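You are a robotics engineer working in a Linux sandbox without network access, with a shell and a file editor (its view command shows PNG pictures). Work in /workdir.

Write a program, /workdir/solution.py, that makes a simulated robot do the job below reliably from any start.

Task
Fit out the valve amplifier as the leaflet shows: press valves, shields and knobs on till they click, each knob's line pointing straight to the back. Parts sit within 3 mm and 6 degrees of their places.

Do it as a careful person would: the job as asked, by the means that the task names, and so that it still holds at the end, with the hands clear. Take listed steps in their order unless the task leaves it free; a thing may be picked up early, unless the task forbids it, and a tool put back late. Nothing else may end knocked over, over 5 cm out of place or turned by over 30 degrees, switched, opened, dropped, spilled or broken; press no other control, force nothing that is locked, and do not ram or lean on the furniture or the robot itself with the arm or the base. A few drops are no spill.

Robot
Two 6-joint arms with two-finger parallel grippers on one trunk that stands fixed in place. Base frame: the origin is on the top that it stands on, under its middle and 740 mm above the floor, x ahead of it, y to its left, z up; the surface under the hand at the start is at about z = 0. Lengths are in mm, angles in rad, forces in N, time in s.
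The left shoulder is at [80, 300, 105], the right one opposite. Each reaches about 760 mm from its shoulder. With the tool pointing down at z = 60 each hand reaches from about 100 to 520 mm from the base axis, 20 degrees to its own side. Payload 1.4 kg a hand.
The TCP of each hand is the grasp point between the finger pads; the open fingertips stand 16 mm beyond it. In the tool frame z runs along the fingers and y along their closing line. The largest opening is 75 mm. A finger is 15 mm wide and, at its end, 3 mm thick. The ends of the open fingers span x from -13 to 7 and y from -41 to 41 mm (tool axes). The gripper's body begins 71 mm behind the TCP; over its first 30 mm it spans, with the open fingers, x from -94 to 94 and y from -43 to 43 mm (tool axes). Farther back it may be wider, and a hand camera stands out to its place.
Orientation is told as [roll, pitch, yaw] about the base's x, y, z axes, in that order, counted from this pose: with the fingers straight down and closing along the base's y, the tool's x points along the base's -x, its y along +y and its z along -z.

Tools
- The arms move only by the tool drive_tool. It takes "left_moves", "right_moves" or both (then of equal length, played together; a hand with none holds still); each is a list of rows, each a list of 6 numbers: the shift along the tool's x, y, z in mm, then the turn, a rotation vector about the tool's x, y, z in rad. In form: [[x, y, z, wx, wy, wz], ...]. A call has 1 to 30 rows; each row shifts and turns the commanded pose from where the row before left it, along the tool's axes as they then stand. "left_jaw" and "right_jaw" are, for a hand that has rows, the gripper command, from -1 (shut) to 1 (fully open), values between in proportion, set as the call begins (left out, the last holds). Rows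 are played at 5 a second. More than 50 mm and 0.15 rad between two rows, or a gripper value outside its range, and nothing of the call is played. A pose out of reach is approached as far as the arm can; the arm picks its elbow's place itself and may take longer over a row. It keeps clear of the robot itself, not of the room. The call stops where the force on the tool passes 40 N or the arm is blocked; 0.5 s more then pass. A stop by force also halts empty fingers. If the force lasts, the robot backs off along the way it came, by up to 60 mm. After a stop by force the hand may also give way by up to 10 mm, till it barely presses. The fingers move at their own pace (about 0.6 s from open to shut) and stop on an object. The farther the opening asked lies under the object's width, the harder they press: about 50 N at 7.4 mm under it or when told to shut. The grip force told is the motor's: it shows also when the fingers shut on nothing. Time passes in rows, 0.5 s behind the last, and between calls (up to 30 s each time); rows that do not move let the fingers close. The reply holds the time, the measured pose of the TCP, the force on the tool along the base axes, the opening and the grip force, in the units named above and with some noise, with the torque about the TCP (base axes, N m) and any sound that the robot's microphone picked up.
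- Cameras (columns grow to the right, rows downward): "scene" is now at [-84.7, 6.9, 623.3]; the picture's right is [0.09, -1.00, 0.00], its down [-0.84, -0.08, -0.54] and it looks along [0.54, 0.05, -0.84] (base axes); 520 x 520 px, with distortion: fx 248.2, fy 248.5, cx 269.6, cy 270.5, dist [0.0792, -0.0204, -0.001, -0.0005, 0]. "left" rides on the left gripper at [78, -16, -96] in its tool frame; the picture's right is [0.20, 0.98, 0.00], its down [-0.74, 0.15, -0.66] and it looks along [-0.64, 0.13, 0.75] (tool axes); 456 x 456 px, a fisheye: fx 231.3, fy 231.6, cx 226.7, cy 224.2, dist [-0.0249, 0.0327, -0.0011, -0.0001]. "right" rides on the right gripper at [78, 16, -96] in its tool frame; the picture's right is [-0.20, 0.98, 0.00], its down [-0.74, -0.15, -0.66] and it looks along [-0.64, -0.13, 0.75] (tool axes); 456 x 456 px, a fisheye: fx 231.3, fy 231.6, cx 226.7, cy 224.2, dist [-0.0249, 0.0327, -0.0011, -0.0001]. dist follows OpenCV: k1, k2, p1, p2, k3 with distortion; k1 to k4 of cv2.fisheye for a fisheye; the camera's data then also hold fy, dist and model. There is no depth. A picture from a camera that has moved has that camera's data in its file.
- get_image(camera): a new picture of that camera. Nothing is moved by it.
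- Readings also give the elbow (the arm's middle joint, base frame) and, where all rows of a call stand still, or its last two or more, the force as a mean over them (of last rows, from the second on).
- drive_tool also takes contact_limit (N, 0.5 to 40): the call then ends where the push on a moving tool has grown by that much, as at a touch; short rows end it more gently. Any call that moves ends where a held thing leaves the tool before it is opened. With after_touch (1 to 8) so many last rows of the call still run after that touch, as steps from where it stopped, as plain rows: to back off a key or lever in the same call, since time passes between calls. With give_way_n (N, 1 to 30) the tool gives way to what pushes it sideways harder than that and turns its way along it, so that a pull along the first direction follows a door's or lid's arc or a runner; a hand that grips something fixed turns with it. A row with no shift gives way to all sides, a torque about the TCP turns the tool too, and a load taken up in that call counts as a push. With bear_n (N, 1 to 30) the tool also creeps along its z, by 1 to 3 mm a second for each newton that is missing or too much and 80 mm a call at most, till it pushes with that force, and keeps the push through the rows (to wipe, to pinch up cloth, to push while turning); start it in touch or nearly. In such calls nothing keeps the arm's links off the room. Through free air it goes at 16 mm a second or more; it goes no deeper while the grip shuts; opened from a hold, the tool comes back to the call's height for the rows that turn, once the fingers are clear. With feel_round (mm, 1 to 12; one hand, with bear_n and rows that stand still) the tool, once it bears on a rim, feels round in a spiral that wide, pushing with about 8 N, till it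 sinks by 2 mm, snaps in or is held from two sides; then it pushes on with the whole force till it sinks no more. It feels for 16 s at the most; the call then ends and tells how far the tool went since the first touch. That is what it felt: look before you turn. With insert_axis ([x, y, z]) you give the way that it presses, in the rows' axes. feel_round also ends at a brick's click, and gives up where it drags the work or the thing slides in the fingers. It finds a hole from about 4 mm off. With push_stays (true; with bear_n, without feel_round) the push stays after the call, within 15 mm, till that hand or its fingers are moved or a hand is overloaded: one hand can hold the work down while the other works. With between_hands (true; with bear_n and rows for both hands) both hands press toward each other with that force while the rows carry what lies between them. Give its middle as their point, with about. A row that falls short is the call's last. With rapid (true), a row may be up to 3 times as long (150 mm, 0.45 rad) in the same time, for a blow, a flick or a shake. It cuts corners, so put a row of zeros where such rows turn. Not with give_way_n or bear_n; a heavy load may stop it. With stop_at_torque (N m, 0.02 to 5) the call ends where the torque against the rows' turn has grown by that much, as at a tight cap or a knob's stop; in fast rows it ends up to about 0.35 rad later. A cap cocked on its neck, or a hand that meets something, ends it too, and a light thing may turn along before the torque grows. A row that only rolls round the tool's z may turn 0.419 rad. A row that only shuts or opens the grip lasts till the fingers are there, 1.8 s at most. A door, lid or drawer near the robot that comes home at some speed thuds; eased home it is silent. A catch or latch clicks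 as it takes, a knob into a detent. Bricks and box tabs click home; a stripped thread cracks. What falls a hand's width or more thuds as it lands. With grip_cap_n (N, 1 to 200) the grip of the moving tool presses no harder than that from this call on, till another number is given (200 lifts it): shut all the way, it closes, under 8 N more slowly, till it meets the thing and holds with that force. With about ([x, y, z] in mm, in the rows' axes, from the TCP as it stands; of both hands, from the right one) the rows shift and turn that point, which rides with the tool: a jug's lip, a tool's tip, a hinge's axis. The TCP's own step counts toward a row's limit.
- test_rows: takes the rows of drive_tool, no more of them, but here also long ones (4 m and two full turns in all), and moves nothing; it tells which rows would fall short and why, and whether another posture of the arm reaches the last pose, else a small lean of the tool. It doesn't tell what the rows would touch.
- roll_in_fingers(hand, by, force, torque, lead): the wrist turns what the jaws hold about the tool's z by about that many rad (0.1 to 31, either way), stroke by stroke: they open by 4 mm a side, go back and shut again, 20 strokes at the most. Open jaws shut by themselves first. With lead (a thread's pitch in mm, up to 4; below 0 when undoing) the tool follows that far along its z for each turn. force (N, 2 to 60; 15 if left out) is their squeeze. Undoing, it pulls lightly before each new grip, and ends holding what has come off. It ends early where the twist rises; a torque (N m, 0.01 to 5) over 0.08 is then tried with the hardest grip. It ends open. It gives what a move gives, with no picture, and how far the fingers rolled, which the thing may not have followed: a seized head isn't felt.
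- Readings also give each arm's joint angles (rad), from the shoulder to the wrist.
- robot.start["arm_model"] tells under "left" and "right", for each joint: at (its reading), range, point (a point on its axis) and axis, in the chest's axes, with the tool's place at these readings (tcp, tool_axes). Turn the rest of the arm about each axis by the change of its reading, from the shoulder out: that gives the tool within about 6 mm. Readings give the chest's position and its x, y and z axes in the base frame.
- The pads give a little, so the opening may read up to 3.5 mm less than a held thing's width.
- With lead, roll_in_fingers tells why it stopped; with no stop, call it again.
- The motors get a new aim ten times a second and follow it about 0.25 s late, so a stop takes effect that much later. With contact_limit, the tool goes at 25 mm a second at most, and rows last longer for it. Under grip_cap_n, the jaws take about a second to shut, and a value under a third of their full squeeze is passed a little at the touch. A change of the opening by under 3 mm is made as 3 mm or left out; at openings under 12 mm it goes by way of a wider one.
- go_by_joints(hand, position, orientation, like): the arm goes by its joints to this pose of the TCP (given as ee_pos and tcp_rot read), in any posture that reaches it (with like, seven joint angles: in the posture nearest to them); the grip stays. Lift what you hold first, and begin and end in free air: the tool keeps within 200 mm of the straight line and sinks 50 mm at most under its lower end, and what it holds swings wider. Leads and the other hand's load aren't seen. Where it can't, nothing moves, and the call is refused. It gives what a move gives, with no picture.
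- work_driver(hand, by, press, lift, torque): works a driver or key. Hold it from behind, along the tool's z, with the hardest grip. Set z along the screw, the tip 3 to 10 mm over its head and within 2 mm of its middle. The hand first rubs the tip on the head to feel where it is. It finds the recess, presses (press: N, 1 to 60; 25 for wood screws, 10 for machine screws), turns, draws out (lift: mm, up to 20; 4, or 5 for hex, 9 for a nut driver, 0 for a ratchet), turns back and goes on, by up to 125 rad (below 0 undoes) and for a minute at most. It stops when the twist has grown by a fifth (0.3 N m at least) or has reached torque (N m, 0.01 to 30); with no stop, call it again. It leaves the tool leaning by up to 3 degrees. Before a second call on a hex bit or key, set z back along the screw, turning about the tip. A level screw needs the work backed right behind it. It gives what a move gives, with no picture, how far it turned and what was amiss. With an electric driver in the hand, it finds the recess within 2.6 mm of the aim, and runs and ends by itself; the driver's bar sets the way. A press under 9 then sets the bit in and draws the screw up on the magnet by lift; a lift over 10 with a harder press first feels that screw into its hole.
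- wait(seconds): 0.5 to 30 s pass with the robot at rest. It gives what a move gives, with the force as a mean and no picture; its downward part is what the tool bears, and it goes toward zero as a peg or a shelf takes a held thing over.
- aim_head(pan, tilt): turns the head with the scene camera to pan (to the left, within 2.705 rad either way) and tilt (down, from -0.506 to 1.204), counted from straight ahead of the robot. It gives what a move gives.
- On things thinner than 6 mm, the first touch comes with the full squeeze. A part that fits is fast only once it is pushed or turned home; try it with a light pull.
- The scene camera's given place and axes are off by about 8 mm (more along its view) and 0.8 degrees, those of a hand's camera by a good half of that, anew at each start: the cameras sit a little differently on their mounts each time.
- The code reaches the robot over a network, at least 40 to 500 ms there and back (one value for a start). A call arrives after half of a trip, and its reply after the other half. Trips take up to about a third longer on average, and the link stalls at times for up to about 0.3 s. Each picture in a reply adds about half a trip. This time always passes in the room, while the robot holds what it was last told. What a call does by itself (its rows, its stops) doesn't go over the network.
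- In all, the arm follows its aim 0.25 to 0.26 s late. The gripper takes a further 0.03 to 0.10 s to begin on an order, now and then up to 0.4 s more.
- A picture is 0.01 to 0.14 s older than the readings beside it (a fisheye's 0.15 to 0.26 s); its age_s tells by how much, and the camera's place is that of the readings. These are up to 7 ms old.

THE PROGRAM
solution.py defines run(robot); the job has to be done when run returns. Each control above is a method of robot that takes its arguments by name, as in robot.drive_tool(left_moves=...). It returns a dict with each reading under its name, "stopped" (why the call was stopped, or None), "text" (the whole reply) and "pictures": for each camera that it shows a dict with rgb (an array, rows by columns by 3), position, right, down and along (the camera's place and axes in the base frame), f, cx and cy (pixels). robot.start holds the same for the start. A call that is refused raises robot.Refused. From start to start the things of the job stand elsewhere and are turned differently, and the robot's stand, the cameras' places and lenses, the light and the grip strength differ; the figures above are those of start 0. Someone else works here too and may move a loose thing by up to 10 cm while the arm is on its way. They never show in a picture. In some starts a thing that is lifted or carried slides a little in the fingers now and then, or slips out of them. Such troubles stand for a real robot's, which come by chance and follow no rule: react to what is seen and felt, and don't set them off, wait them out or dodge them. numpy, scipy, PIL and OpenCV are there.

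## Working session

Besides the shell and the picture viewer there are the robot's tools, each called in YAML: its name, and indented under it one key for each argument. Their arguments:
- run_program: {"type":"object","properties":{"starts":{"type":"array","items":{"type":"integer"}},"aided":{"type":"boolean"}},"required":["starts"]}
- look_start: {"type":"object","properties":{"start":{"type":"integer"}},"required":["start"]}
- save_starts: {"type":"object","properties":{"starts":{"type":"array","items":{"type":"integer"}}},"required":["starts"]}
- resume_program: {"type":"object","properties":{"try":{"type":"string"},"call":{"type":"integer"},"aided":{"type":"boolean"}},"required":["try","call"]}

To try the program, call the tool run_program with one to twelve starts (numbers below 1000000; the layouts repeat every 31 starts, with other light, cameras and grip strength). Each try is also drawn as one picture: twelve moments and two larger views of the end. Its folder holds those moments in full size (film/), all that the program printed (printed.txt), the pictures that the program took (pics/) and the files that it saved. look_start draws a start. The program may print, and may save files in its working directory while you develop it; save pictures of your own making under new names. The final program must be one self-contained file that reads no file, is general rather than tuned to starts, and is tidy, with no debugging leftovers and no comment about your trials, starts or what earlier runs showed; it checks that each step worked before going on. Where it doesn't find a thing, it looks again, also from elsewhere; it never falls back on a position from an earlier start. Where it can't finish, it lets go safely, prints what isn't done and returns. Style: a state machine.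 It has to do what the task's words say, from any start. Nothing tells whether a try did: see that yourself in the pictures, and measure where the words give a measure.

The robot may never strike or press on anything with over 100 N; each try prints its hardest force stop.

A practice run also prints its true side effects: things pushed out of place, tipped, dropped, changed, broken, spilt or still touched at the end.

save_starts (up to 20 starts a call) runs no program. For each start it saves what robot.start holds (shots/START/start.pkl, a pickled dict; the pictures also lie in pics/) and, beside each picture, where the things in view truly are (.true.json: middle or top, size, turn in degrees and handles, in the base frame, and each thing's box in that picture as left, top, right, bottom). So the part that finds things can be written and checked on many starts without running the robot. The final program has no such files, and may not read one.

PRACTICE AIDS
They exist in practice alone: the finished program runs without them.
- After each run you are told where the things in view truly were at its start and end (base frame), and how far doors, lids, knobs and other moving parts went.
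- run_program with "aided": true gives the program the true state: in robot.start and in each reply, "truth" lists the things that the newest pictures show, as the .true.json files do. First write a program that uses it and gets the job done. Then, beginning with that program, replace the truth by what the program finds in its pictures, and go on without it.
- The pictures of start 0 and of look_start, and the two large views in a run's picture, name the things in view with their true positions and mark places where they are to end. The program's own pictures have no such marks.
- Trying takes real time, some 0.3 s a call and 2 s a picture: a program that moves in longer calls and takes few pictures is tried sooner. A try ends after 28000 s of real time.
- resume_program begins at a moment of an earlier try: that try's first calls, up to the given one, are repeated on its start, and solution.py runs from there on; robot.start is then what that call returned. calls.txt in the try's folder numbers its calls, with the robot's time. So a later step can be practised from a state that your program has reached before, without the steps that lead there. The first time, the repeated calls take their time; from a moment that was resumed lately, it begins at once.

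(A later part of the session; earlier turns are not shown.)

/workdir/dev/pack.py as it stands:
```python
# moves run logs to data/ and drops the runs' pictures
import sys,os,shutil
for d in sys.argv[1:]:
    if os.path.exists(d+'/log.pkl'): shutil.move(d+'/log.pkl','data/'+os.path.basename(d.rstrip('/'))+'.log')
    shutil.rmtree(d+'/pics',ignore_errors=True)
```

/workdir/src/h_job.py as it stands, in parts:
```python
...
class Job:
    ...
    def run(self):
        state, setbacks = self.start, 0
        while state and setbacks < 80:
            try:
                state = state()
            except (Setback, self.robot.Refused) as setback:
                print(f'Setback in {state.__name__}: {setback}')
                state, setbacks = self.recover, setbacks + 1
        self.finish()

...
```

run_program:
  starts: [100,101,102,103,104,105,106,107,108,109,110,111]
  aided: true

```text
start 100: the program ran to its end; ended at 3632 s after 1787 calls; force stops 0; side effects: va knob is still touched; picture: runs/022_start100/film.png
truly, at the start (base frame, mm): small preamp valve middle [151.0, 333.0, 10.0], turned -4.0 degrees; small preamp valve middle [257.0, 245.0, 39.0], turned -90.0 degrees; small preamp valve middle [257.0, 183.0, 39.0], turned -90.0 degrees; valve shield middle [331.0, -314.0, 23.0], turned 40.0 degrees; valve shield middle [398.0, -257.0, 14.0], turned -6.0 degrees; valve shield middle [301.0, -426.0, 23.0], turned 20.0 degrees; power valve middle [327.0, 245.0, 53.0], turned -90.0 degrees; power valve middle [327.0, 183.0, 53.0], turned -90.0 degrees; rectifier valve middle [327.0, 307.0, 55.0], turned -90.0 degrees; control knob middle [255.0, -276.0, 18.0], turned -90.0 degrees; control knob middle [174.0, -423.0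, 9.0], turned -56.0 degrees; control knob middle [241.0, -412.0, 18.0], turned -13.0 degrees; control knob middle [305.0, -379.0, 18.0], turned -80.0 degrees; valve board middle [285.0, 245.0, 11.0], turned -90.0 degrees; knob board middle [285.0, -345.0, 5.0], turned -90.0 degrees; red patch plug middle [444.0, -465.0, 7.0], turned -90.0 degrees
truly, at the end (base frame, mm): small preamp valve middle [285.0, -105.0, 84.0], turned -110.0 degrees; valve shield middle [285.0, 5.0, 87.0], turned -89.0 degrees; valve shield middle [285.0, -105.0, 87.0], turned -3.0 degrees; valve shield middle [285.0, -50.0, 87.0], turned -25.0 degrees; power valve middle [341.0, -105.0, 98.0], turned 90.0 degrees; power valve middle [341.0, -50.0, 98.0], turned 169.0 degrees; rectifier valve middle [341.0, 5.0, 100.0], turned 152.0 degrees; control knob middle [225.0, -15.0, 66.0], turned -90.0 degrees; control knob middle [225.0, 55.0, 66.0], turned -90.0 degrees; control knob middle [225.0, -161.0, 91.0], turned -128.0 degrees; control knob middle [305.0, -378.0, 18.0], turned -80.0 degrees; valve amplifier chassis middle [285.0, -50.0, 56.0], turned -90.0 degrees; knob board middle [285.0, -343.0, 5.0], turned -90.0 degrees; amplifier leaflet middle [595.0, -50.0, 133.0], turned -90.0 degrees; red patch lead middle [329.0, -485.0, 3.0]; red patch plug middle [444.0, -465.0, 7.0], turned -90.0 degrees

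start 101: the program ran to its end; ended at 3554 s after 1712 calls; force stops 3, the hardest at 48 N; side effects: va shield is still touched; picture: runs/022_start101/film.png
truly, at the start (base frame, mm): small preamp valve middle [157.0, 316.0, 10.0], turned 32.0 degrees; small preamp valve middle [257.0, 245.0, 39.0], turned -90.0 degrees; small preamp valve middle [190.0, 292.0, 15.0], turned 131.0 degrees; valve shield middle [317.0, -262.0, 23.0], turned 158.0 degrees; valve shield middle [277.0, -432.0, 23.0], turned 50.0 degrees; valve shield middle [377.0, -318.0, 21.0], turned -2.0 degrees; power valve middle [327.0, 245.0, 53.0], turned -90.0 degrees; power valve middle [327.0, 183.0, 53.0], turned -90.0 degrees; rectifier valve middle [327.0, 307.0, 55.0], turned -90.0 degrees; control knob middle [255.0, -276.0, 18.0], turned -90.0 degrees; control knob middle [308.0, -334.0, 18.0], turned 117.0 degrees; control knob middle [212.0, -382.0, 18.0], turned -109.0 degrees; valve board middle [285.0, 245.0, 11.0], turned -90.0 degrees; knob board middle [285.0, -345.0, 5.0], turned -90.0 degrees; red patch plug middle [444.0, -465.0, 7.0], turned -90.0 degrees; red patch lead middle [329.0, -485.0, 3.0]
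truly, at the end (base frame, mm): small preamp valve middle [285.0, -105.0, 84.0], turned -110.0 degrees; small preamp valve middle [285.0, -50.0, 84.0], turned 88.0 degrees; valve shield middle [316.0, -252.0, 23.0], turned 53.0 degrees; valve shield middle [285.0, 5.0, 87.0], turned 7.0 degrees; valve shield middle [376.0, -321.0, 45.0], turned -60.0 degrees; power valve middle [341.0, -105.0, 98.0], turned -21.0 degrees; power valve middle [341.0, -50.0, 98.0], turned -53.0 degrees; rectifier valve middle [475.0, -104.0, 17.0], turned -2.0 degrees; control knob middle [255.0, -274.0, 18.0], turned -90.0 degrees; control knob middle [308.0, -332.0, 18.0], turned 117.0 degrees; control knob middle [155.0, -389.0, 9.0], turned 172.0 degrees; control knob middle [212.0, -380.0, 18.0], turned -109.0 degrees; knob board middle [285.0, -343.0, 5.0], turned -90.0 degrees; red patch plug middle [444.0, -465.0, 7.0], turned -90.0 degrees; red patch lead middle [329.0, -485.0, 3.0]; red patch plug middle [444.0, -505.0, 7.0], turned -90.0 degrees

start 102: the program ran to its end; ended at 3235 s after 1736 calls; force stops 0; side effects: va shield is still touched; picture: runs/022_start102/film.png
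truly, at the start (base frame, mm): small preamp valve middle [143.0, 251.0, 16.0], turned -140.0 degrees; small preamp valve middle [207.0, 195.0, 39.0], turned -90.0 degrees; small preamp valve middle [207.0, 133.0, 39.0], turned -90.0 degrees; valve shield middle [260.0, -319.0, 23.0], turned -30.0 degrees; valve shield middle [323.0, -402.0, 21.0], turned 1.0 degrees; valve shield middle [287.0, -471.0, 23.0], turned 32.0 degrees; power valve middle [277.0, 195.0, 53.0], turned -90.0 degrees; power valve middle [277.0, 133.0, 53.0], turned -90.0 degrees; rectifier valve middle [277.0, 257.0, 55.0], turned -90.0 degrees; control knob middle [199.0, -329.0, 18.0], turned -88.0 degrees; control knob middle [221.0, -460.0, 18.0], turned -62.0 degrees; control knob middle [90.0, -468.0, 9.0], turned -135.0 degrees; valve board middle [235.0, 195.0, 11.0], turned -90.0 degrees; knob board middle [232.0, -396.0, 5.0], turned -88.0 degrees; amplifier leaflet middle [545.0, -100.0, 133.0], turned -90.0 degrees; red patch plug middle [394.0, -515.0, 7.0], turned -90.0 degrees
truly, at the end (base frame, mm): small preamp valve middle [240.0, -10.0, 66.0], turned 173.0 degrees; small preamp valve middle [235.0, -155.0, 84.0], turned -120.0 degrees; valve shield middle [412.0, -335.0, 31.0], turned -133.0 degrees; valve shield middle [235.0, -100.0, 87.0], turned 141.0 degrees; valve shield middle [287.0, -469.0, 23.0], turned 122.0 degrees; power valve middle [291.0, -100.0, 98.0], turned -160.0 degrees; power valve middle [291.0, -155.0, 98.0], turned -73.0 degrees; rectifier valve middle [291.0, -45.0, 100.0], turned -53.0 degrees; control knob middle [200.0, -328.0, 18.0], turned -87.0 degrees; control knob middle [90.0, -468.0, 9.0], turned -135.0 degrees; red patch plug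 middle [394.0, -515.0, 7.0], turned -90.0 degrees; knob board middle [232.0, -396.0, 5.0], turned -87.0 degrees; red patch plug middle [394.0, -555.0, 7.0], turned -90.0 degrees; red patch lead middle [279.0, -535.0, 3.0]; blue patch plug middle [394.0, -585.0, 7.0], turned -90.0 degrees; amplifier leaflet middle [545.0, -100.0, 133.0], turned -90.0 degrees

start 103: the program ran to its end; ended at 3556 s after 1934 calls; force stops 4, the hardest at 42 N; side effects: va shield on the floor; va knob is still touched; picture: runs/022_start103/film.png
truly, at the start (base frame, mm): small preamp valve middle [257.0, 307.0, 39.0], turned -90.0 degrees; small preamp valve middle [257.0, 245.0, 39.0], turned -90.0 degrees; small preamp valve middle [131.0, 302.0, 10.0], turned -169.0 degrees; valve shield middle [335.0, -278.0, 23.0], turned -84.0 degrees; valve shield middle [327.0, -345.0, 40.0], turned -90.0 degrees; valve shield middle [374.0, -398.0, 21.0], turned -58.0 degrees; power valve middle [327.0, 245.0, 53.0], turned -90.0 degrees; power valve middle [199.0, 257.0, 22.0], turned -173.0 degrees; rectifier valve middle [327.0, 307.0, 55.0], turned -90.0 degrees; control knob middle [255.0, -276.0, 18.0], turned -90.0 degrees; control knob middle [280.0, -322.0, 18.0], turned -61.0 degrees; control knob middle [255.0, -368.0, 18.0], turned -90.0 degrees; valve board middle [285.0, 245.0, 11.0], turned -90.0 degrees; knob board middle [285.0, -345.0, 5.0], turned -90.0 degrees; red patch plug middle [444.0, -465.0, 7.0], turned -90.0 degrees; red patch lead middle [329.0, -485.0, 3.0]
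truly, at the end (base frame, mm): small preamp valve middle [285.0, -105.0, 84.0], turned -160.0 degrees; valve shield middle [285.0, 5.0, 87.0], turned -70.0 degrees; valve shield middle [285.0, -50.0, 87.0], turned 131.0 degrees; power valve middle [341.0, -50.0, 98.0], turned 57.0 degrees; power valve middle [341.0, -105.0, 98.0], turned 42.0 degrees; control knob middle [225.0, 55.0, 66.0], turned -89.0 degrees; control knob middle [280.0, -322.0, 18.0], turned -61.0 degrees; control knob middle [224.0, -84.0, 102.0], turned -115.0 degrees; control knob middle [169.0, -372.0, 9.0], turned 59.0 degrees; valve amplifier chassis middle [285.0, -50.0, 56.0], turned -90.0 degrees; knob board middle [285.0, -345.0, 5.0], turned -90.0 degrees; valve board middle [285.0, 245.0, 11.0], turned -90.0 degrees; amplifier leaflet middle [595.0, -50.0, 133.0], turned -90.0 degrees; red patch lead middle [329.0, -485.0, 3.0]; red patch plug middle [444.0, -465.0, 7.0], turned -90.0 degrees

start 104: the program ran to its end; ended at 3170 s after 2349 calls; force stops 0; side effects: va rectifier is still touched; picture: runs/022_start104/film.png
truly, at the start (base frame, mm): small preamp valve middle [176.0, 425.0, 10.0], turned -173.0 degrees; small preamp valve middle [260.0, 338.0, 39.0], turned -91.0 degrees; small preamp valve middle [259.0, 276.0, 39.0], turned -91.0 degrees; valve shield middle [326.0, -156.0, 23.0], turned 128.0 degrees; valve shield middle [349.0, -254.0, 23.0], turned -116.0 degrees; valve shield middle [373.0, -310.0, 21.0], turned -57.0 degrees; power valve middle [330.0, 337.0, 53.0], turned -91.0 degrees; power valve middle [329.0, 275.0, 53.0], turned -91.0 degrees; rectifier valve middle [332.0, 399.0, 55.0], turned -91.0 degrees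; control knob middle [255.0, -176.0, 18.0], turned -90.0 degrees; control knob middle [274.0, -238.0, 18.0], turned 85.0 degrees; control knob middle [179.0, -311.0, 9.0], turned 123.0 degrees; control knob middle [255.0, -314.0, 18.0], turned -90.0 degrees; red patch plug middle [444.0, -365.0, 7.0], turned -90.0 degrees; valve board middle [288.0, 338.0, 11.0], turned -91.0 degrees; red patch plug middle [444.0, -405.0, 7.0], turned -90.0 degrees
truly, at the end (base frame, mm): small preamp valve middle [260.0, 338.0, 39.0], turned -91.0 degrees; small preamp valve middle [259.0, 276.0, 39.0], turned -91.0 degrees; valve shield middle [326.0, -156.0, 23.0], turned 128.0 degrees; valve shield middle [349.0, -254.0, 23.0], turned -116.0 degrees; valve shield middle [373.0, -310.0, 21.0], turned -57.0 degrees; power valve middle [330.0, 337.0, 53.0], turned -91.0 degrees; power valve middle [329.0, 275.0, 53.0], turned -91.0 degrees; rectifier valve middle [341.0, 105.0, 119.0], turned 93.0 degrees; control knob middle [179.0, -311.0, 9.0], turned 123.0 degrees; valve amplifier chassis middle [285.0, 50.0, 56.0], turned -90.0 degrees; amplifier leaflet middle [595.0, 50.0, 133.0], turned -90.0 degrees; valve board middle [288.0, 338.0, 11.0], turned -91.0 degrees; knob board middle [285.0, -245.0, 5.0], turned -90.0 degrees

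start 105: the program ran to its end; ended at 3374 s after 1631 calls; force stops 0; side effects: none; picture: runs/022_start105/film.png
truly, at the start (base frame, mm): small preamp valve middle [257.0, 407.0, 39.0], turned -90.0 degrees; small preamp valve middle [150.0, 324.0, 10.0], turned -129.0 degrees; small preamp valve middle [257.0, 283.0, 39.0], turned -90.0 degrees; valve shield middle [357.0, -152.0, 23.0], turned 52.0 degrees; valve shield middle [327.0, -245.0, 40.0], turned -90.0 degrees; valve shield middle [327.0, -307.0, 40.0], turned -90.0 degrees; power valve middle [327.0, 345.0, 53.0], turned -90.0 degrees; power valve middle [327.0, 283.0, 53.0], turned -90.0 degrees; rectifier valve middle [327.0, 407.0, 55.0], turned -90.0 degrees; control knob middle [255.0, -176.0, 18.0], turned -90.0 degrees; control knob middle [166.0, -283.0, 9.0], turned 35.0 degrees; control knob middle [222.0, -272.0, 18.0], turned -170.0 degrees; control knob middle [274.0, -267.0, 18.0], turned 70.0 degrees; red patch plug middle [444.0, -365.0, 7.0], turned -90.0 degrees; valve board middle [285.0, 345.0, 11.0], turned -90.0 degrees; red patch plug middle [444.0, -405.0, 7.0], turned -90.0 degrees
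truly, at the end (base frame, mm): valve shield middle [285.0, -5.0, 87.0], turned 91.0 degrees; valve shield middle [285.0, 50.0, 87.0], turned -80.0 degrees; valve shield middle [285.0, 105.0, 87.0], turned -90.0 degrees; power valve middle [341.0, 50.0, 98.0], turned 170.0 degrees; power valve middle [341.0, -5.0, 98.0], turned -70.0 degrees; rectifier valve middle [341.0, 105.0, 100.0], turned 50.0 degrees; control knob middle [225.0, 15.0, 66.0], turned -90.0 degrees; control knob middle [225.0, -55.0, 66.0], turned -90.0 degrees; control knob middle [225.0, 155.0, 66.0], turned -90.0 degrees; control knob middle [225.0, 85.0, 66.0], turned -90.0 degrees; blue patch lead middle [329.0, -455.0, 3.0]; red patch lead middle [329.0, -385.0, 3.0]; valve board middle [285.0, 345.0, 11.0], turned -90.0 degrees; blue patch plug middle [444.0, -475.0, 7.0], turned -90.0 degrees; blue patch plug middle [444.0, -435.0, 7.0], turned -90.0 degrees; red patch plug middle [444.0, -405.0, 7.0], turned -90.0 degrees

start 106: the program ran to its end; ended at 3142 s after 1616 calls; force stops 0; side effects: va shield is still touched; picture: runs/022_start106/film.png
truly, at the start (base frame, mm): small preamp valve middle [251.0, 338.0, 39.0], turned -88.0 degrees; small preamp valve middle [253.0, 276.0, 39.0], turned -88.0 degrees; valve shield middle [327.0, -183.0, 40.0], turned -90.0 degrees; valve shield middle [327.0, -245.0, 40.0], turned -90.0 degrees; valve shield middle [327.0, -307.0, 40.0], turned -90.0 degrees; power valve middle [321.0, 340.0, 53.0], turned -88.0 degrees; power valve middle [323.0, 278.0, 53.0], turned -88.0 degrees; rectifier valve middle [319.0, 402.0, 55.0], turned -88.0 degrees; control knob middle [269.0, -192.0, 18.0], turned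 75.0 degrees; control knob middle [173.0, -266.0, 9.0], turned -42.0 degrees; control knob middle [255.0, -268.0, 18.0], turned -90.0 degrees; control knob middle [255.0, -314.0, 18.0], turned -90.0 degrees; red patch plug middle [444.0, -365.0, 7.0], turned -90.0 degrees; red patch plug middle [444.0, -405.0, 7.0], turned -90.0 degrees; red patch lead middle [329.0, -385.0, 3.0]; valve board middle [279.0, 339.0, 11.0], turned -88.0 degrees
truly, at the end (base frame, mm): small preamp valve middle [286.0, -5.0, 85.0], turned -78.0 degrees; valve shield middle [280.0, 94.0, 149.0], turned -113.0 degrees; valve shield middle [285.0, 105.0, 87.0], turned -68.0 degrees; valve shield middle [285.0, 50.0, 87.0], turned -83.0 degrees; power valve middle [341.0, 50.0, 98.0], turned 172.0 degrees; power valve middle [341.0, -5.0, 98.0], turned 112.0 degrees; rectifier valve middle [341.0, 105.0, 100.0], turned 102.0 degrees; control knob middle [173.0, -266.0, 9.0], turned -42.0 degrees; control knob middle [255.0, -268.0, 18.0], turned -90.0 degrees; valve amplifier chassis middle [285.0, 50.0, 56.0], turned -90.0 degrees; valve board middle [280.0, 339.0, 11.0], turned -88.0 degrees; amplifier leaflet middle [595.0, 50.0, 133.0], turned -90.0 degrees; knob board middle [285.0, -245.0, 5.0], turned -90.0 degrees

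start 107: the program ran to its end; ended at 3581 s after 1714 calls; force stops 3, the hardest at 49 N; side effects: va shield is still touched; picture: runs/022_start107/film.png
truly, at the start (base frame, mm): small preamp valve middle [257.0, 307.0, 39.0], turned -90.0 degrees; small preamp valve middle [257.0, 245.0, 39.0], turned -90.0 degrees; small preamp valve middle [257.0, 183.0, 39.0], turned -90.0 degrees; valve shield middle [327.0, -283.0, 40.0], turned -90.0 degrees; valve shield middle [321.0, -334.0, 23.0], turned 47.0 degrees; valve shield middle [350.0, -390.0, 23.0], turned -75.0 degrees; power valve middle [327.0, 245.0, 53.0], turned -90.0 degrees; power valve middle [327.0, 183.0, 53.0], turned -90.0 degrees; rectifier valve middle [327.0, 307.0, 55.0], turned -90.0 degrees; control knob middle [255.0, -276.0, 18.0], turned -90.0 degrees; control knob middle [255.0, -322.0, 18.0], turned -90.0 degrees; control knob middle [254.0, -393.0, 18.0], turned -19.0 degrees; control knob middle [172.0, -380.0, 9.0], turned 166.0 degrees; valve board middle [285.0, 245.0, 11.0], turned -90.0 degrees; knob board middle [285.0, -345.0, 5.0], turned -90.0 degrees; red patch plug middle [444.0, -465.0, 7.0], turned -90.0 degrees
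truly, at the end (base frame, mm): small preamp valve middle [260.0, 43.0, 64.0], turned -122.0 degrees; small preamp valve middle [285.0, -105.0, 84.0], turned -110.0 degrees; small preamp valve middle [285.0, -50.0, 84.0], turned -100.0 degrees; valve shield middle [285.0, 5.0, 87.0], turned -138.0 degrees; valve shield middle [266.0, -34.0, 169.0], turned 154.0 degrees; valve shield middle [654.0, -299.0, 14.0], turned 16.0 degrees; power valve middle [341.0, -105.0, 98.0], turned 100.0 degrees; power valve middle [408.0, 95.0, 15.0], turned 152.0 degrees; rectifier valve middle [341.0, 5.0, 100.0], turned 149.0 degrees; control knob middle [255.0, -273.0, 18.0], turned -88.0 degrees; control knob middle [256.0, -318.0, 18.0], turned -88.0 degrees; control knob middle [254.0, -382.0, 18.0], turned -13.0 degrees; control knob middle [172.0, -380.0, 9.0], turned 166.0 degrees; valve amplifier chassis middle [285.0, -50.0, 56.0], turned -90.0 degrees; amplifier leaflet middle [595.0, -50.0, 133.0], turned -90.0 degrees; valve board middle [290.0, 242.0, 11.0], turned -91.0 degrees
truly, parts that move: label printer word knob turns from 0 (shut) to 110 (open) degrees: 0 at the start, 0 to 0 on the way, 0 at the end

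start 108: the program ran to its end; ended at 2466 s after 1448 calls; force stops 1, the hardest at 40 N; side effects: va shield is still touched; picture: runs/022_start108/film.png
truly, at the start (base frame, mm): small preamp valve middle [257.0, 357.0, 39.0], turned -90.0 degrees; small preamp valve middle [257.0, 295.0, 39.0], turned -90.0 degrees; valve shield middle [412.0, -364.0, 14.0], turned -2.0 degrees; valve shield middle [354.0, -292.0, 23.0], turned -44.0 degrees; valve shield middle [327.0, -357.0, 40.0], turned -90.0 degrees; power valve middle [327.0, 295.0, 53.0], turned -90.0 degrees; power valve middle [327.0, 233.0, 53.0], turned -90.0 degrees; rectifier valve middle [327.0, 357.0, 55.0], turned -90.0 degrees; control knob middle [255.0, -226.0, 18.0], turned -90.0 degrees; control knob middle [255.0, -272.0, 18.0], turned -90.0 degrees; control knob middle [197.0, -365.0, 15.0], turned -146.0 degrees; control knob middle [303.0, -289.0, 18.0], turned 118.0 degrees; valve board middle [285.0, 295.0, 11.0], turned -90.0 degrees; knob board middle [285.0, -295.0, 5.0], turned -90.0 degrees; red patch plug middle [444.0, -415.0, 7.0], turned -90.0 degrees; red patch lead middle [329.0, -435.0, 3.0]
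truly, at the end (base frame, mm): small preamp valve middle [285.0, -55.0, 84.0], turned -100.0 degrees; valve shield middle [285.0, 0.0, 88.0], turned -21.0 degrees; valve shield middle [357.0, -289.0, 23.0], turned 46.0 degrees; valve shield middle [285.0, 55.0, 87.0], turned -70.0 degrees; power valve middle [341.0, 0.0, 98.0], turned -162.0 degrees; power valve middle [341.0, -55.0, 98.0], turned -50.0 degrees; rectifier valve middle [341.0, 55.0, 100.0], turned 130.0 degrees; control knob middle [255.0, -226.0, 18.0], turned -90.0 degrees; control knob middle [255.0, -272.0, 18.0], turned -90.0 degrees; control knob middle [197.0, -365.0, 15.0], turned -146.0 degrees; control knob middle [303.0, -289.0, 18.0], turned 118.0 degrees; valve amplifier chassis middle [285.0, 0.0, 56.0], turned -90.0 degrees; knob board middle [285.0, -295.0, 5.0], turned -90.0 degrees; amplifier leaflet middle [595.0, 0.0, 133.0], turned -90.0 degrees; valve board middle [285.0, 295.0, 11.0], turned -90.0 degrees; red patch lead middle [329.0, -435.0, 3.0]

start 109: the program ran to its end; ended at 3418 s after 1748 calls; force stops 0; side effects: none; picture: runs/022_start109/film.png
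truly, at the start (base frame, mm): small preamp valve middle [259.0, 350.0, 39.0], turned -91.0 degrees; small preamp valve middle [258.0, 288.0, 39.0], turned -91.0 degrees; small preamp valve middle [257.0, 226.0, 39.0], turned -91.0 degrees; valve shield middle [375.0, -194.0, 18.0], turned 63.0 degrees; valve shield middle [355.0, -334.0, 23.0], turned 68.0 degrees; valve shield middle [329.0, -385.0, 23.0], turned 177.0 degrees; power valve middle [328.0, 287.0, 53.0], turned -91.0 degrees; power valve middle [327.0, 225.0, 53.0], turned -91.0 degrees; rectifier valve middle [329.0, 349.0, 55.0], turned -91.0 degrees; control knob middle [255.0, -226.0, 18.0], turned -90.0 degrees; control knob middle [312.0, -236.0, 18.0], turned 60.0 degrees; control knob middle [217.0, -346.0, 18.0], turned -128.0 degrees; control knob middle [278.0, -362.0, 18.0], turned 90.0 degrees; valve board middle [286.0, 288.0, 11.0], turned -91.0 degrees; knob board middle [285.0, -295.0, 5.0], turned -90.0 degrees; red patch plug middle [444.0, -415.0, 7.0], turned -90.0 degrees
truly, at the end (base frame, mm): valve shield middle [285.0, -55.0, 87.0], turned -131.0 degrees; valve shield middle [285.0, 55.0, 87.0], turned -77.0 degrees; valve shield middle [285.0, 0.0, 87.0], turned -155.0 degrees; power valve middle [341.0, -55.0, 98.0], turned -150.0 degrees; power valve middle [341.0, 0.0, 98.0], turned 180.0 degrees; rectifier valve middle [341.0, 55.0, 100.0], turned 168.0 degrees; control knob middle [255.0, -226.0, 18.0], turned -90.0 degrees; control knob middle [225.0, 35.0, 66.0], turned -91.0 degrees; control knob middle [225.0, 105.0, 66.0], turned -90.0 degrees; control knob middle [278.0, -362.0, 18.0], turned 90.0 degrees; knob board middle [285.0, -295.0, 5.0], turned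 -90.0 degrees; red patch lead middle [329.0, -435.0, 3.0]; valve amplifier chassis middle [285.0, 0.0, 56.0], turned -90.0 degrees; red patch plug middle [444.0, -415.0, 7.0], turned -90.0 degrees; red patch plug middle [444.0, -455.0, 7.0], turned -90.0 degrees; blue patch lead middle [329.0, -505.0, 3.0]

start 110: the program ran to its end; ended at 1461 s after 998 calls; force stops 0; side effects: none; picture: runs/022_start110/film.png
truly, at the start (base frame, mm): small preamp valve middle [163.0, 331.0, 10.0], turned 14.0 degrees; small preamp valve middle [156.0, 221.0, 10.0], turned 48.0 degrees; small preamp valve middle [251.0, 186.0, 39.0], turned -92.0 degrees; valve shield middle [312.0, -263.0, 23.0], turned 13.0 degrees; valve shield middle [327.0, -345.0, 40.0], turned -90.0 degrees; valve shield middle [246.0, -268.0, 23.0], turned -44.0 degrees; power valve middle [323.0, 245.0, 53.0], turned -92.0 degrees; power valve middle [321.0, 183.0, 53.0], turned -92.0 degrees; rectifier valve middle [325.0, 307.0, 55.0], turned -92.0 degrees; control knob middle [262.0, -322.0, 18.0], turned 166.0 degrees; control knob middle [255.0, -368.0, 18.0], turned -90.0 degrees; control knob middle [255.0, -414.0, 18.0], turned -90.0 degrees; valve board middle [281.0, 247.0, 11.0], turned -92.0 degrees; knob board middle [285.0, -345.0, 5.0], turned -90.0 degrees; red patch plug middle [444.0, -465.0, 7.0], turned -90.0 degrees; red patch lead middle [329.0, -485.0, 3.0]
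truly, at the end (base frame, mm): small preamp valve middle [163.0, 331.0, 10.0], turned 14.0 degrees; small preamp valve middle [156.0, 221.0, 10.0], turned 48.0 degrees; small preamp valve middle [302.0, -128.0, 64.0], turned -177.0 degrees; valve shield middle [312.0, -263.0, 23.0], turned 13.0 degrees; valve shield middle [327.0, -345.0, 40.0], turned -90.0 degrees; valve shield middle [246.0, -268.0, 23.0], turned -44.0 degrees; power valve middle [341.0, -105.0, 98.0], turned 128.0 degrees; power valve middle [341.0, -50.0, 98.0], turned 178.0 degrees; rectifier valve middle [341.0, 4.0, 100.0], turned 176.0 degrees; control knob middle [262.0, -322.0, 18.0], turned 166.0 degrees; control knob middle [255.0, -368.0, 18.0], turned -90.0 degrees; control knob middle [255.0, -414.0, 18.0], turned -90.0 degrees; red patch lead middle [329.0, -485.0, 3.0]; blue patch lead middle [329.0, -555.0, 3.0]; knob board middle [285.0, -345.0, 5.0], turned -90.0 degrees; red patch plug middle [444.0, -505.0, 7.0], turned -90.0 degrees

start 111: the program ran to its end; ended at 3460 s after 1904 calls; force stops 0; side effects: va knob is still touched; picture: runs/022_start111/film.png
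truly, at the start (base frame, mm): small preamp valve middle [257.0, 307.0, 39.0], turned -90.0 degrees; small preamp valve middle [257.0, 245.0, 39.0], turned -90.0 degrees; small preamp valve middle [257.0, 183.0, 39.0], turned -90.0 degrees; valve shield middle [391.0, -239.0, 14.0], turned -100.0 degrees; valve shield middle [327.0, -345.0, 40.0], turned -90.0 degrees; valve shield middle [336.0, -385.0, 23.0], turned 126.0 degrees; power valve middle [327.0, 245.0, 53.0], turned -90.0 degrees; power valve middle [327.0, 183.0, 53.0], turned -90.0 degrees; rectifier valve middle [327.0, 307.0, 55.0], turned -90.0 degrees; control knob middle [192.0, -402.0, 9.0], turned -64.0 degrees; control knob middle [319.0, -290.0, 18.0], turned -58.0 degrees; control knob middle [255.0, -368.0, 18.0], turned -90.0 degrees; control knob middle [255.0, -414.0, 18.0], turned -90.0 degrees; valve board middle [285.0, 245.0, 11.0], turned -90.0 degrees; knob board middle [285.0, -345.0, 5.0], turned -90.0 degrees; red patch plug middle [444.0, -465.0, 7.0], turned -90.0 degrees
truly, at the end (base frame, mm): valve shield middle [285.0, -105.0, 87.0], turned 7.0 degrees; valve shield middle [285.0, 5.0, 87.0], turned -88.0 degrees; valve shield middle [285.0, -50.0, 87.0], turned 178.0 degrees; power valve middle [341.0, -105.0, 98.0], turned -150.0 degrees; power valve middle [341.0, -50.0, 98.0], turned 169.0 degrees; rectifier valve middle [341.0, 5.0, 100.0], turned 141.0 degrees; control knob middle [225.0, -85.0, 66.0], turned -90.0 degrees; control knob middle [224.0, -154.0, 102.0], turned -87.0 degrees; control knob middle [225.0, 55.0, 66.0], turned -90.0 degrees; control knob middle [225.0, -15.0, 66.0], turned -90.0 degrees; valve amplifier chassis middle [285.0,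 -50.0, 56.0], turned -90.0 degrees; knob board middle [286.0, -345.0, 5.0], turned -90.0 degrees; valve board middle [285.0, 245.0, 11.0], turned -90.0 degrees; red patch lead middle [329.0, -485.0, 3.0]; amplifier leaflet middle [595.0, -50.0, 133.0], turned -90.0 degrees; red patch plug middle [444.0, -465.0, 7.0], turned -90.0 degrees
```

```bash
cd /workdir; python3 dev/pack.py runs/022*; for d in runs/022*; do tail -qn2 $d/notes.txt | tr '\n' ' ' | cut -c1-200; echo; done; wc -c runs/022*/notes.txt | tail -1
```

```text
ENOUGH fitted 11 calls 1374 pictures 505 minutes 42 cpu 281 

ENOUGH fitted 7 calls 1333 pictures 474 minutes 42 cpu 322 

ENOUGH fitted 6 calls 1335 pictures 485 minutes 42 cpu 398 

ENOUGH fitted 9 calls 1498 pictures 546 minutes 42 cpu 358 

ENOUGH fitted 0 calls 2252 pictures 745 minutes 42 cpu 120 

All valves, shields and knobs are fitted. calls 1272 pictures 443 minutes 39 cpu 199 

ENOUGH fitted 7 calls 1347 pictures 406 minutes 42 cpu 210 

ENOUGH fitted 7 calls 1310 pictures 451 minutes 43 cpu 322 

ENOUGH fitted 7 calls 1170 pictures 404 minutes 42 cpu 619 

ENOUGH fitted 11 calls 1373 pictures 501 minutes 42 cpu 279 

Not fitted: preamp valve, preamp valve, preamp valve, shield, shield, shield, knob, knob, knob, knob calls 528 pictures 192 minutes 18 cpu 93 

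ENOUGH fitted 12 calls 1494 pictures 558 minutes 42 cpu 263 

56650 total
```

```bash
cd /workdir; for s in 100 101 102 103; do echo "=== $s"; sed -e 's/ \[-\?0\.0 -\?0\.0 -\?0\.0\]//g' -e 's/Setback in/SB/' runs/022_start$s/notes.txt | grep -v '^$' | cut -c1-330 | head -44; done
```

```text
=== 100
SURVEY t=542 found 13 lacking [0, 0, 0, 0, 0] []
#83 rectif [42, 357, 55] t0/0 l7@15 seat | al [-0.0 0.4 -0.1] t1/1 foot [-0.1  0.3  5.2] SNAP 22 => t0/0
#107 power  [42, 295, 53] t0/0 l9@23 seatSB carry: there is no clear way for the left arm
SB carry: there is no clear way for the left arm
SB carry: there is no clear way for the left arm
 toRest PUT [-0.3 -0.3 0.0] t0/0
#131 power  [42, 295, 53] t0/0 l8@23 seat | al [-0.3 0.3 0.0] t1/1 foot [-0.1  0.   4.6] SNAP 22 => t0/0
#157 power  [42, 233, 53] t0/0 l9@23 seat | al [0.4 -0.0 0.1] t1/1 foot [0.1 0.  9. ] RETRY | al [-0.3 -0.1 -0.2] t1/1 foot [-0.1 -0.   8.8] LEFT
#189 power  [55, 0, 108] t0/1 r8@15 seat foot [-1.1  0.6  4.9] SNAP 22 => t0/0
#199 preamp [-28, 295, 39] t0/0 l10@23 seat | al [-0.3 0.1 0.2] t0/0 foot [ 0.2 -0.   3.6] SNAP 16 => t0/1
#225 preamp [-28, 233, 39] t0/0 l9@15 seat | al [-0.1 0.1 -0.1] t1/1 foot [-0.  -0.3  5.9] RETRY | al [-0.0 -0.3 0.2] t1/1 foot [ 0.  -0.1  5.1] SNAP 16 => t0/0
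#259 preamp [-134, 383, 10] t89/89 l11@52 seat | al [0.1 -0.1 -0.3] t1/1 foot [ 0.1 -0.3  3.1] SNAP 16 => t0/1
#287 shield [46, -264, 23] t90/90 r17@-45 rest0 toRest PUT [0.5 0.0 -0.3] t0/0
#295 shield [148, -280, 31] t0/0 r10@15 seat | al [-0.1 0.1 0.4] t1/1 SNAP 20 => t0/0
#319 shield [113, -207, 14] t90/90 r32@-120 rest90 toRest
  !! put_down t=2212.7 #324 right q [1.34, 0.25, 0.47, 0.69, 0.49, 1.95] F [0.1, -0.9, 2.4] f 20 | right hand out of reach, approached as far as the arm can: row 3 (row 3: the arm would meet the robot's body; short by 3.0 mm and 0.0 rad)
SB put_down: the right arm was stopped: out of reach
SB carry: there is no clear way for the right arm
SB carry: there is no clear way for the right arm
 toRest PUT [-2.4 -5.6 -0.5] t89/90
#336 shield [15, -373, 23] t90/90 r18@-38 rest0 toRest PUT [0.5 -1.1 0.1] t0/0
#344 shield [-154, -115, 31] t0/0 r7@15 seat | al [0.4 0.1 -0.0] t1/1 SNAP 20 => t0/0
#370 shield [-262, -56, 14] t90/90 r17@60 rest0 toRest PUT [-0.9 2.7 -3.0] t1/1the shield is gone from its place
#378 shield [-222, 49, 52] [-2.9 -0.3 21.0] t1/0
SURVEY t=2664 found 5 lacking [0, 0, 0, 0, 0] []
#382 shield [-219, 49, 31] t0/0 r8@15 seatSB pick: moved
the shield is gone from its place
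#386 shield [-219, 49, 31] [-8.0 -22.0 17.0] t0/90
SURVEY t=2745 found 5 lacking [0, 0, 0, 0, 0] []
#392 shield [-211, 71, 14] t90/90 r19@-52 rest0
  !! pick t=2816.3 #393 right q [1.48, -0.44, 0.94, 0.42, 0.01, 0.32] F [1.9, 3.9, 2.0] f 20 | right hand out of reach, approached as far as the arm can: row 1 (row 1: the arm would meet the robot's body; short by 6.0 mm and 0.035 rad)
SB pick: the right arm was stopped: out of reach
#397 shield [-211, 71, 14] t90/90 l16@-45 rest0 toRest PUT [-0.2 0.9 -0.1] t1/0
#405 shield [-121, 226, 31] t0/0 l9@38 seat | al [0.1 0.1 0.0] t0/0 foot [0.  0.3 6. ] LEFT
#429 shield [-1, -53, 93] t0/1 r9@7 seat | al [-0.0 0.4 0.4] t2/2 SNAP 17 => t0/0
#445 knob [-111, -373, 9] t0/0 y0 r7@23 seat | al [-0.1 0.4 -0.2] t1/2 y0 foot [-0.4 -0.2  8.9] SNAP 20 => t0/0 y0
#469 knob [-30, -225, 18] t0/0 y0 r6@7 seat | al [0.0 0.2 -0.3] t1/1 y0 foot [-0.2 -0.4  8.1] SNAP 17 => t0/0 y0
#493 knob [-44, -361, 18] t0/0 y0 r7@7 seat
ENOUGH fitted 11
calls 1374 pictures 505 minutes 42 cpu 281
=== 101
SURVEY t=525 found 13 lacking [0, 0, 0, 0, 0] []
#75 rectif [42, 357, 55] t0/0 l6@15 seat | al [-0.3 0.1 -0.2] t1/1 foot [-0.1  0.4  5.4]
  !! press t=670.5 #95 left q [-0.78, 0.51, -0.33, 1.22, -0.13, 0.49] F [-0.8, 0.7, 2.1] f 22 | heard: snap / stopped in row 3 (left hand): the force on the tool passed its limit at 40 N (the readings are from after the stop); 
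 => t0/0
#99 power  [42, 295, 53] t0/0 l8@23 seatSB carry: there is no clear way for the left arm
SB align: the power valve has turned in the fingers
  !! recover t=833.8 #117 left q [-0.92, 0.65, -0.57, 1.17, -0.15, 0.35] F [-4.8, 6.1, -3.7] f 22 | stopped in row 7 (left hand): the force on the tool passed its limit at 46 N (the readings are from after the stop); 
SB recover: the left arm was stopped: stopped in row 7 (left hand): the force on the tool passed its limit at 46 N (the readings are from after the stop); the commanded pose is now the measured one
 PUT [1.1 2.8 -18.8] t3/4the power valve is gone from its place
#123 power  [54, 288, 64] [12.1 54.8 11.2] t3/0
SURVEY t=896 found 12 lacking [0, 0, 0, 0, 0] []
#127 power  [42, 233, 53] t0/0 l9@23 seatSB carry: there is no clear way for the left arm
SB carry: there is no clear way for the left arm
SB carry: there is no clear way for the left arm
  !! recover t=1055.4 #145 left q [-0.89, 0.71, -3.0, 1.54, 0.03, 0.03] F [-1.5, 1.3, -2.0] f 22 | left hand out of reach, approached as far as the arm can: row 2 (row 2: joint 4 at its end (1 is at the shoulder); short by 26.0 mm and 0.07 rad)
SB recover: the left arm was stopped: out of reach
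  !! recover t=1058.0 #145 left q [-0.89, 0.52, -0.38, 1.29, 0.05, 0.04] F [-2.8, 5.2, -3.0] f 22 | stopped in row 9 (left hand): the force on the tool passed its limit at 48 N (the readings are from after the stop); 
SB recover: the left arm was stopped: stopped in row 9 (left hand): the force on the tool passed its limit at 48 N (the readings are from after the stop); the commanded pose is now the measured one
 HEARD(pop inspect #145)
#149 power  [132, 298, 15] t92/92 l29@112 rest90 toRest PUT [0.5 -0.7 0.2] t90/92
#159 power  [-227, 156, 15] t92/92 l20@60 seat | al [-0.3 -0.1 -0.0] t0/0
  !! press t=1342.5 #181 left q [-1.07, 0.28, 0.31, 0.06, 0.47, -0.25] F [0.1, 0.2, 1.1] f 13 | stopped in row 5 (left hand): the arm was blocked; 
 foot [-0.  -0.2  5.5]
  !! press t=1346.6 #183 left q [-1.07, 0.27, 0.33, 0.03, 0.47, -0.25] F [-0.3, 0.6, 0.4] f 14 | stopped in row 8 (left hand): the arm was blocked; 
 LEFT
#185 power  [56, -54, 102] t0/1 r7@7 seat foot [-0.4  1.4  4.1] SNAP 22 => [0.0 -1.0 0.0] t0/1
SURVEY t=1466 found 11 lacking [0, 0, 0, 0, 0] []
#199 power  [25, 3, 70] t91/91 r37@-82 rest90 (shift 6 lift) toRest PUT [0.1 5.2 -0.7] t89/92
#209 power  [-210, -63, 15] t92/92 r27@68 seatSB pick: moved
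#215 power  [-204, -69, 15] t92/92 r28@68 seat (shift 9 lift) | al [-0.1 0.2 -0.0] t1/1 foot [-0.4 -0.3  8. ] LEFT
#241 power  [56, 0, 107] t0/1 r10@15 seat foot [ 0.2 -0.2  7.1] SNAP 25 => [-1.0 0.0 0.0] t0/1
#251 preamp [-28, 295, 39] t0/0 l9@23 seat | al [-0.1 0.2 0.3] t0/0 foot [-1.1  2.4  6.9] RETRY | al [-0.1 0.1 -0.4] t1/1 foot [ 0.4 -0.3  3.1] SNAP 16 => t0/0
#285 preamp [-96, 342, 15] t77/77 l14@52 seat | al [-0.0 -0.0 0.2] t0/1 foot [-0.1  0.1  6. ] RETRY | al [-0.0 -0.1 0.2] t1/1 foot [-0.   0.1  3.8] SNAP 16 => t0/0
#319 preamp [-128, 366, 10] t91/91 l23@68 seat | al [0.3 -0.2 0.1] t1/1 foot [-0.2  0.8  6.6] RETRY | al [0.1 -0.2 0.3] t1/1 foot [-0.1  0.4  5. ] LEFTthe preamp valve is gone from its place
#351 preamp [0, 55, 89] t0/0
SURVEY t=2656 found 8 lacking [0, 0, 0, 0, 0] []
#357 preamp [-23, 67, 68] t107/107 l22@-82 rest90 (shift 5 lift) toRest PUT [-0.1 0.8 0.3] t90/91
#367 preamp [-178, 149, 10] t91/91 l21@60 rest90 toRest PUT [0.0 0.5 0.6] t90/91
#377 preamp [-216, 153, 10] t91/91 l20@52 seat (shift 4 lift) | al [-0.1 -0.1 -0.3] t1/1 foot [-0.1  0.2  4.1] SNAP 16 => t0/0
#403 shield [32, -212, 23] t90/90 r33@-105 rest90 (shift 4 lift)
  !! lift t=3075.1 #406 right q [-0.06, 0.28, 0.23, 1.28, 0.22, 0.67] F [-0.6, -1.1, -3.4] f 16 | stopped in row 9 (right hand): the held thing left the tool; 
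SB lift: the right arm was stopped: stopped in row 9 (right hand): the held thing left the tool; the commanded pose is now the measured one
#410 shield [-7, -376, 23] t90/90 r31@90 rest90 toRest PUT [7.3 -0.9 0.8] t92/90
#420 shield [-219, 86, 14] t90/90 l19@-52 rest0SB carry: there is no clear way for the left arm
=== 102
SURVEY t=425 found 13 lacking [0, 0, 0, 0, 0] []
#71 rectif [42, 357, 55] t0/0 l6@15 seat | al [-0.1 0.1 0.1] t1/1 foot [0.2 0.3 7.2] LEFT
#95 rectif [56, 55, 109] t0/1 r9@15 seatSB pick: the fingers closed to 0 mm on the rectifier
the rectifier is gone from its place
#99 rectif [56, 55, 109] [-107.0 -84.0 92.0] t0/87
SURVEY t=682 found 13 lacking [0, 0, 0, 0, 0] []
#105 rectif [163, 139, 17] t87/87 l31@-82 rest90 toRest PUT [-7.9 -0.1 0.7] t90/87
#115 rectif [132, 339, 17] t87/87 l22@45 seat | al [-0.2 -0.3 -0.0] t1/0 foot [0.8 0.6 8. ] LEFT
#137 rectif [57, 55, 109] t0/1 r10@38 seat foot [ 1.2 -0.7  5. ] SNAP 20 => t0/1
#147 power  [42, 295, 53] t0/0 l9@23 seatSB carry: there is no clear way for the left arm
SB carry: there is no clear way for the left arm
SB carry: there is no clear way for the left arm
 toRest PUT [-0.1 0.9 1.2] t1/0
#171 power  [43, 295, 53] t0/0 l7@23 seatSB carry: there is no clear way for the left arm
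SB carry: there is no clear way for the left arm
SB carry: there is no clear way for the left arm
 toRest PUT [0.2 -0.4 1.1] t0/0
#193 power  [43, 296, 53] t0/0 l7@23 seatSB carry: there is no clear way for the left arm
SB carry: there is no clear way for the left arm
SB carry: there is no clear way for the left arm
 toRest PUT [-0.6 0.4 0.2] t1/0
#217 power  [43, 296, 53] t0/0 l7@15 seat | al [-0.3 -0.0 0.4] t1/1 foot [0.2 0.  5.3] LEFT
#241 power  [56, 0, 103] t0/0 r9@38 seat foot [-0.2  0.2  4.7] SNAP 22 => t0/0
#251 power  [42, 233, 53] t0/0 l9@23 seatSB carry: there is no clear way for the left arm
SB carry: there is no clear way for the left arm
SB lift: the left arm does not reach that far
SB lift: the left arm does not reach that far
SB lift: the left arm does not reach that far
SB recover: the left arm does not reach that far
SURVEY t=1882 found 11 lacking [0, 0, 0, 0, 0] []
#272 power  [-68, -85, 97] t0/0 r7@15 seat | al [-0.4 0.4 0.4] t1/1 foot [0.  0.6 5.3] SNAP 22 => t0/1
#300 preamp [-28, 295, 39] t0/0 l7@30 seat | al [-0.3 0.3 0.3] t1/1 foot [ 0.1 -0.4  3.8] SNAP 16 => t0/0
#324 preamp [-28, 233, 39] t0/0 l7@15 seat | al [0.5 0.2 0.3] t1/1 foot [ 0.3 -0.4  4.1] SNAP 19 => t0/1
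#350 preamp [-93, 348, 15] t110/110 l23@-112 rest90 toRest PUT [-2.1 1.0 -0.1] t90/91
#360 preamp [149, 322, 10] t91/91 l15@60 seat (shift 5 show) | al [0.3 0.3 0.1] t1/1
  !! press t=2539.9 #378 left q [-1.44, 0.0, 0.54, 0.32, 0.84, -0.81] F [1.9, -1.8, 6.8] f 13 | left hand out of reach, approached as far as the arm can: row 2 (row 2: the arm would meet the other arm; short by 10.0 mm and 0.035 rad)
 foot [-0.4 -0.   6.2] RETRY | al [-0.1 -0.2 -0.2] t1/0
  !! press t=2640.3 #398 left q [-1.4, 0.03, 0.46, 0.42, 0.77, -0.82] F [-0.8, -1.3, 10.8] f 4 | left hand out of reach, approached as far as the arm can: row 3 (row 3: the arm would meet the other arm; short by 4.0 mm and 0.017 rad)
 foot [-0.2 -0.1  5.2]
  !! leave t=2644.4 #400 left q [-1.41, 0.05, 0.49, 0.52, 0.72, -0.82] F [0.9, -0.3, 1.8] f 4 | left hand out of reach, approached as far as the arm can: row 1 (row 1: the arm would meet the other arm; short by 6.0 mm and 0.035 rad)
SB leave: the left arm was stopped: out of reach
the preamp valve is gone from its place
#402 preamp [0, 55, 89] t0/1
SURVEY t=2696 found 8 lacking [0, 0, 0, 0, 0] []
=== 103
SURVEY t=414 found 13 lacking [0, 0, 0, 0, 0] []
#70 rectif [42, 357, 55] t0/0 l7@15 seat | al [-0.2 -0.2 0.2] t1/1 foot [0.4 0.4 8.1] LEFT
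#98 rectif [57, 55, 109] t0/1 l8@15 seat foot [1.  0.3 5.1] SNAP 22 => [-1.0 0.0 0.0] t0/1
#108 power  [42, 295, 53] t0/0 l10@23 seatSB carry: there is no clear way for the left arm
 | al [0.5 -0.2 0.2] t1/1 foot [-0.2 -0.1  8.2] LEFTthe power valve is gone from its place
#136 power  [56, -55, 103] [0.0 0.0 -3.0] t0/1
SURVEY t=818 found 12 lacking [0, 0, 0, 0, 0] [('power valve', array([-86., 307.,  22.]), '[1.0 -6.0 0.0] t78/78')]
#142 power  [0, -5, 76] t91/91 l29@-52 seat | al [-0.2 -0.2 0.1] t1/0 foot [-0.1 -0.   3.4] LEFT
#164 power  [56, 0, 102] t0/0 r11@15 seat (shift 6 pick) foot [-0.3  0.1  4.2]
  !! press t=1042.7 #170 right q [0.66, 0.31, -0.06, 1.13, 0.24, -0.7] F [-0.8, 0.9, 1.4] f 22 | heard: snap / stopped in row 3 (right hand): the force on the tool passed its limit at 40 N (the readings are from after the stop); 
 => t0/0the power valve is gone from its place
#176 power  [-86, 307, 22] [3.0 -20.0 0.0] t78/79
SURVEY t=1096 found 11 lacking [0, 0, 0, 0, 0] []
#182 power  [-89, 327, 22] t79/79 l31@98 rest90 toRest PUT [-5.9 2.8 0.6] t91/93
#192 power  [-145, 166, 15] t93/93 l25@60 seat | al [0.3 0.2 0.4] t1/1 foot [-0.3  0.3  5. ] (shift 5 press) SNAP 20 => t0/1
#216 preamp [-28, 357, 39] t0/0 l8@38 seat | al [-0.3 -0.0 -0.2] t1/1 foot [ 0.  -0.1  4.1] SNAP 20 => t0/0
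#242 preamp [-28, 295, 39] t0/0 l7@15 seat | al [-0.0 0.2 -0.0] t1/1 foot [ 0.1 -0.2  3.8] SNAP 19 => t0/0
#272 preamp [-154, 352, 10] t91/91 l23@60 rest90 toRest
  !! put_down t=1701.9 #277 left q [-2.01, -0.14, 0.99, 1.02, 0.52, 0.99] F [-2.1, -0.4, 1.5] f 19 | left hand out of reach, approached as far as the arm can: row 6 (row 6: the arm would meet the robot's body; short by 3.0 mm and 0.0 rad)
SB put_down: the left arm was stopped: out of reach
 toRest PUT [-1.6 2.9 14.1] t90/91
#285 preamp [-156, 208, 10] t91/91 l21@52 seat
  !! pick t=1750.2 #286 left q [-2.08, -0.11, 0.91, 1.2, 0.56, 0.81] F [-3.9, -1.1, 1.6] f 19 | left hand out of reach, approached as far as the arm can: row 8 (row 8: the arm would meet the robot's body; short by 4.0 mm and 0.0 rad)
SB pick: the left arm was stopped: out of reach
  !! recover t=1751.8 #286 left q [-2.08, -0.11, 0.91, 1.2, 0.56, 0.81] F [-3.4, -1.1, 1.1] f 19 | left hand out of reach, approached as far as the arm can: row 1 (row 1: the arm would meet the robot's body; short by 10.0 mm and 0.052 rad)
SB recover: the left arm was stopped: out of reach
#290 preamp [-156, 208, 10] t91/91 l22@-90 rest90 toRest
  !! put_down t=1820.1 #295 left q [-1.44, -0.4, 1.01, 1.0, 0.03, -1.87] F [-0.6, 1.1, 5.7] f 19 | left hand out of reach, approached as far as the arm can: row 9 (row 9: the arm would meet the robot's body; short by 3.0 mm and 0.0 rad)
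SB put_down: the left arm was stopped: out of reach
 toRest PUT [1.3 -1.8 6.8] t90/91
#303 preamp [-247, 193, 10] t91/91 l22@98 rest90 toRest PUT [-0.0 -0.3 0.7] t91/91
#313 preamp [151, 351, 10] t91/91 l26@-90 rest90 toRest PUT [-1.2 -0.1 0.0] t90/91
#323 preamp [149, 341, 10] t91/91 l23@-90 rest90 toRest PUT [0.3 0.2 -0.1] t90/91
#333 preamp [127, 350, 10] t91/91 l26@-82 rest90 toRest PUT [1.2 1.7 1.0] t90/91
#343 preamp [-176, 125, 10] t91/91 l22@-90 rest90 toRest PUT [-0.2 0.3 0.3] t90/91
#353 preamp [115, 344, 10] t91/91 l19@52 seat | al [-0.0 0.0 -0.6] t1/1 foot [-0.  -0.2  3.8] SNAP 16 => t0/0
#379 shield [42, -295, 40] t0/0 r9@23 seat | al [-0.1 0.0 -0.1] t1/1 SNAP 20 => t0/0
#405 shield [50, -228, 23] t90/90 r33@112 rest90 toRest PUT [3.1 2.3 -0.6] t90/90
#415 shield [-236, 161, 14] t90/90 l17@60 rest0 toRest PUT [-8.5 -5.5 0.6] t90/90
#425 shield [-228, 169, 14] t90/90 l19@60 rest0 toRest (shift 62 put_down)SB put_down: the left arm does not reach that far
  !! carry t=2722.4 #432 left q [0.53, 1.14, 0.28, -1.56, -0.48, -1.06] F [1.6, 6.2, -1.0] f 20 | stopped in row 25 (left hand): the arm was blocked (hand on something outside); 
SB carry: the left arm was stopped: stopped in row 25 (left hand): the arm was blocked (hand on something outside); the commanded pose is now the measured one
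  !! carry t=2733.9 #434 left q [0.5, 1.55, 0.16, -1.54, -0.24, -2.09] F [1.5, 2.9, -0.5] f 20 | stopped in row 29 (left hand): the force on the tool passed its limit at 42 N (the readings are from after the stop); 
SB carry: the left arm was stopped: stopped in row 29 (left hand): the force on the tool passed its limit at 42 N (the readings are from after the stop); the commanded pose is now the measured one
```

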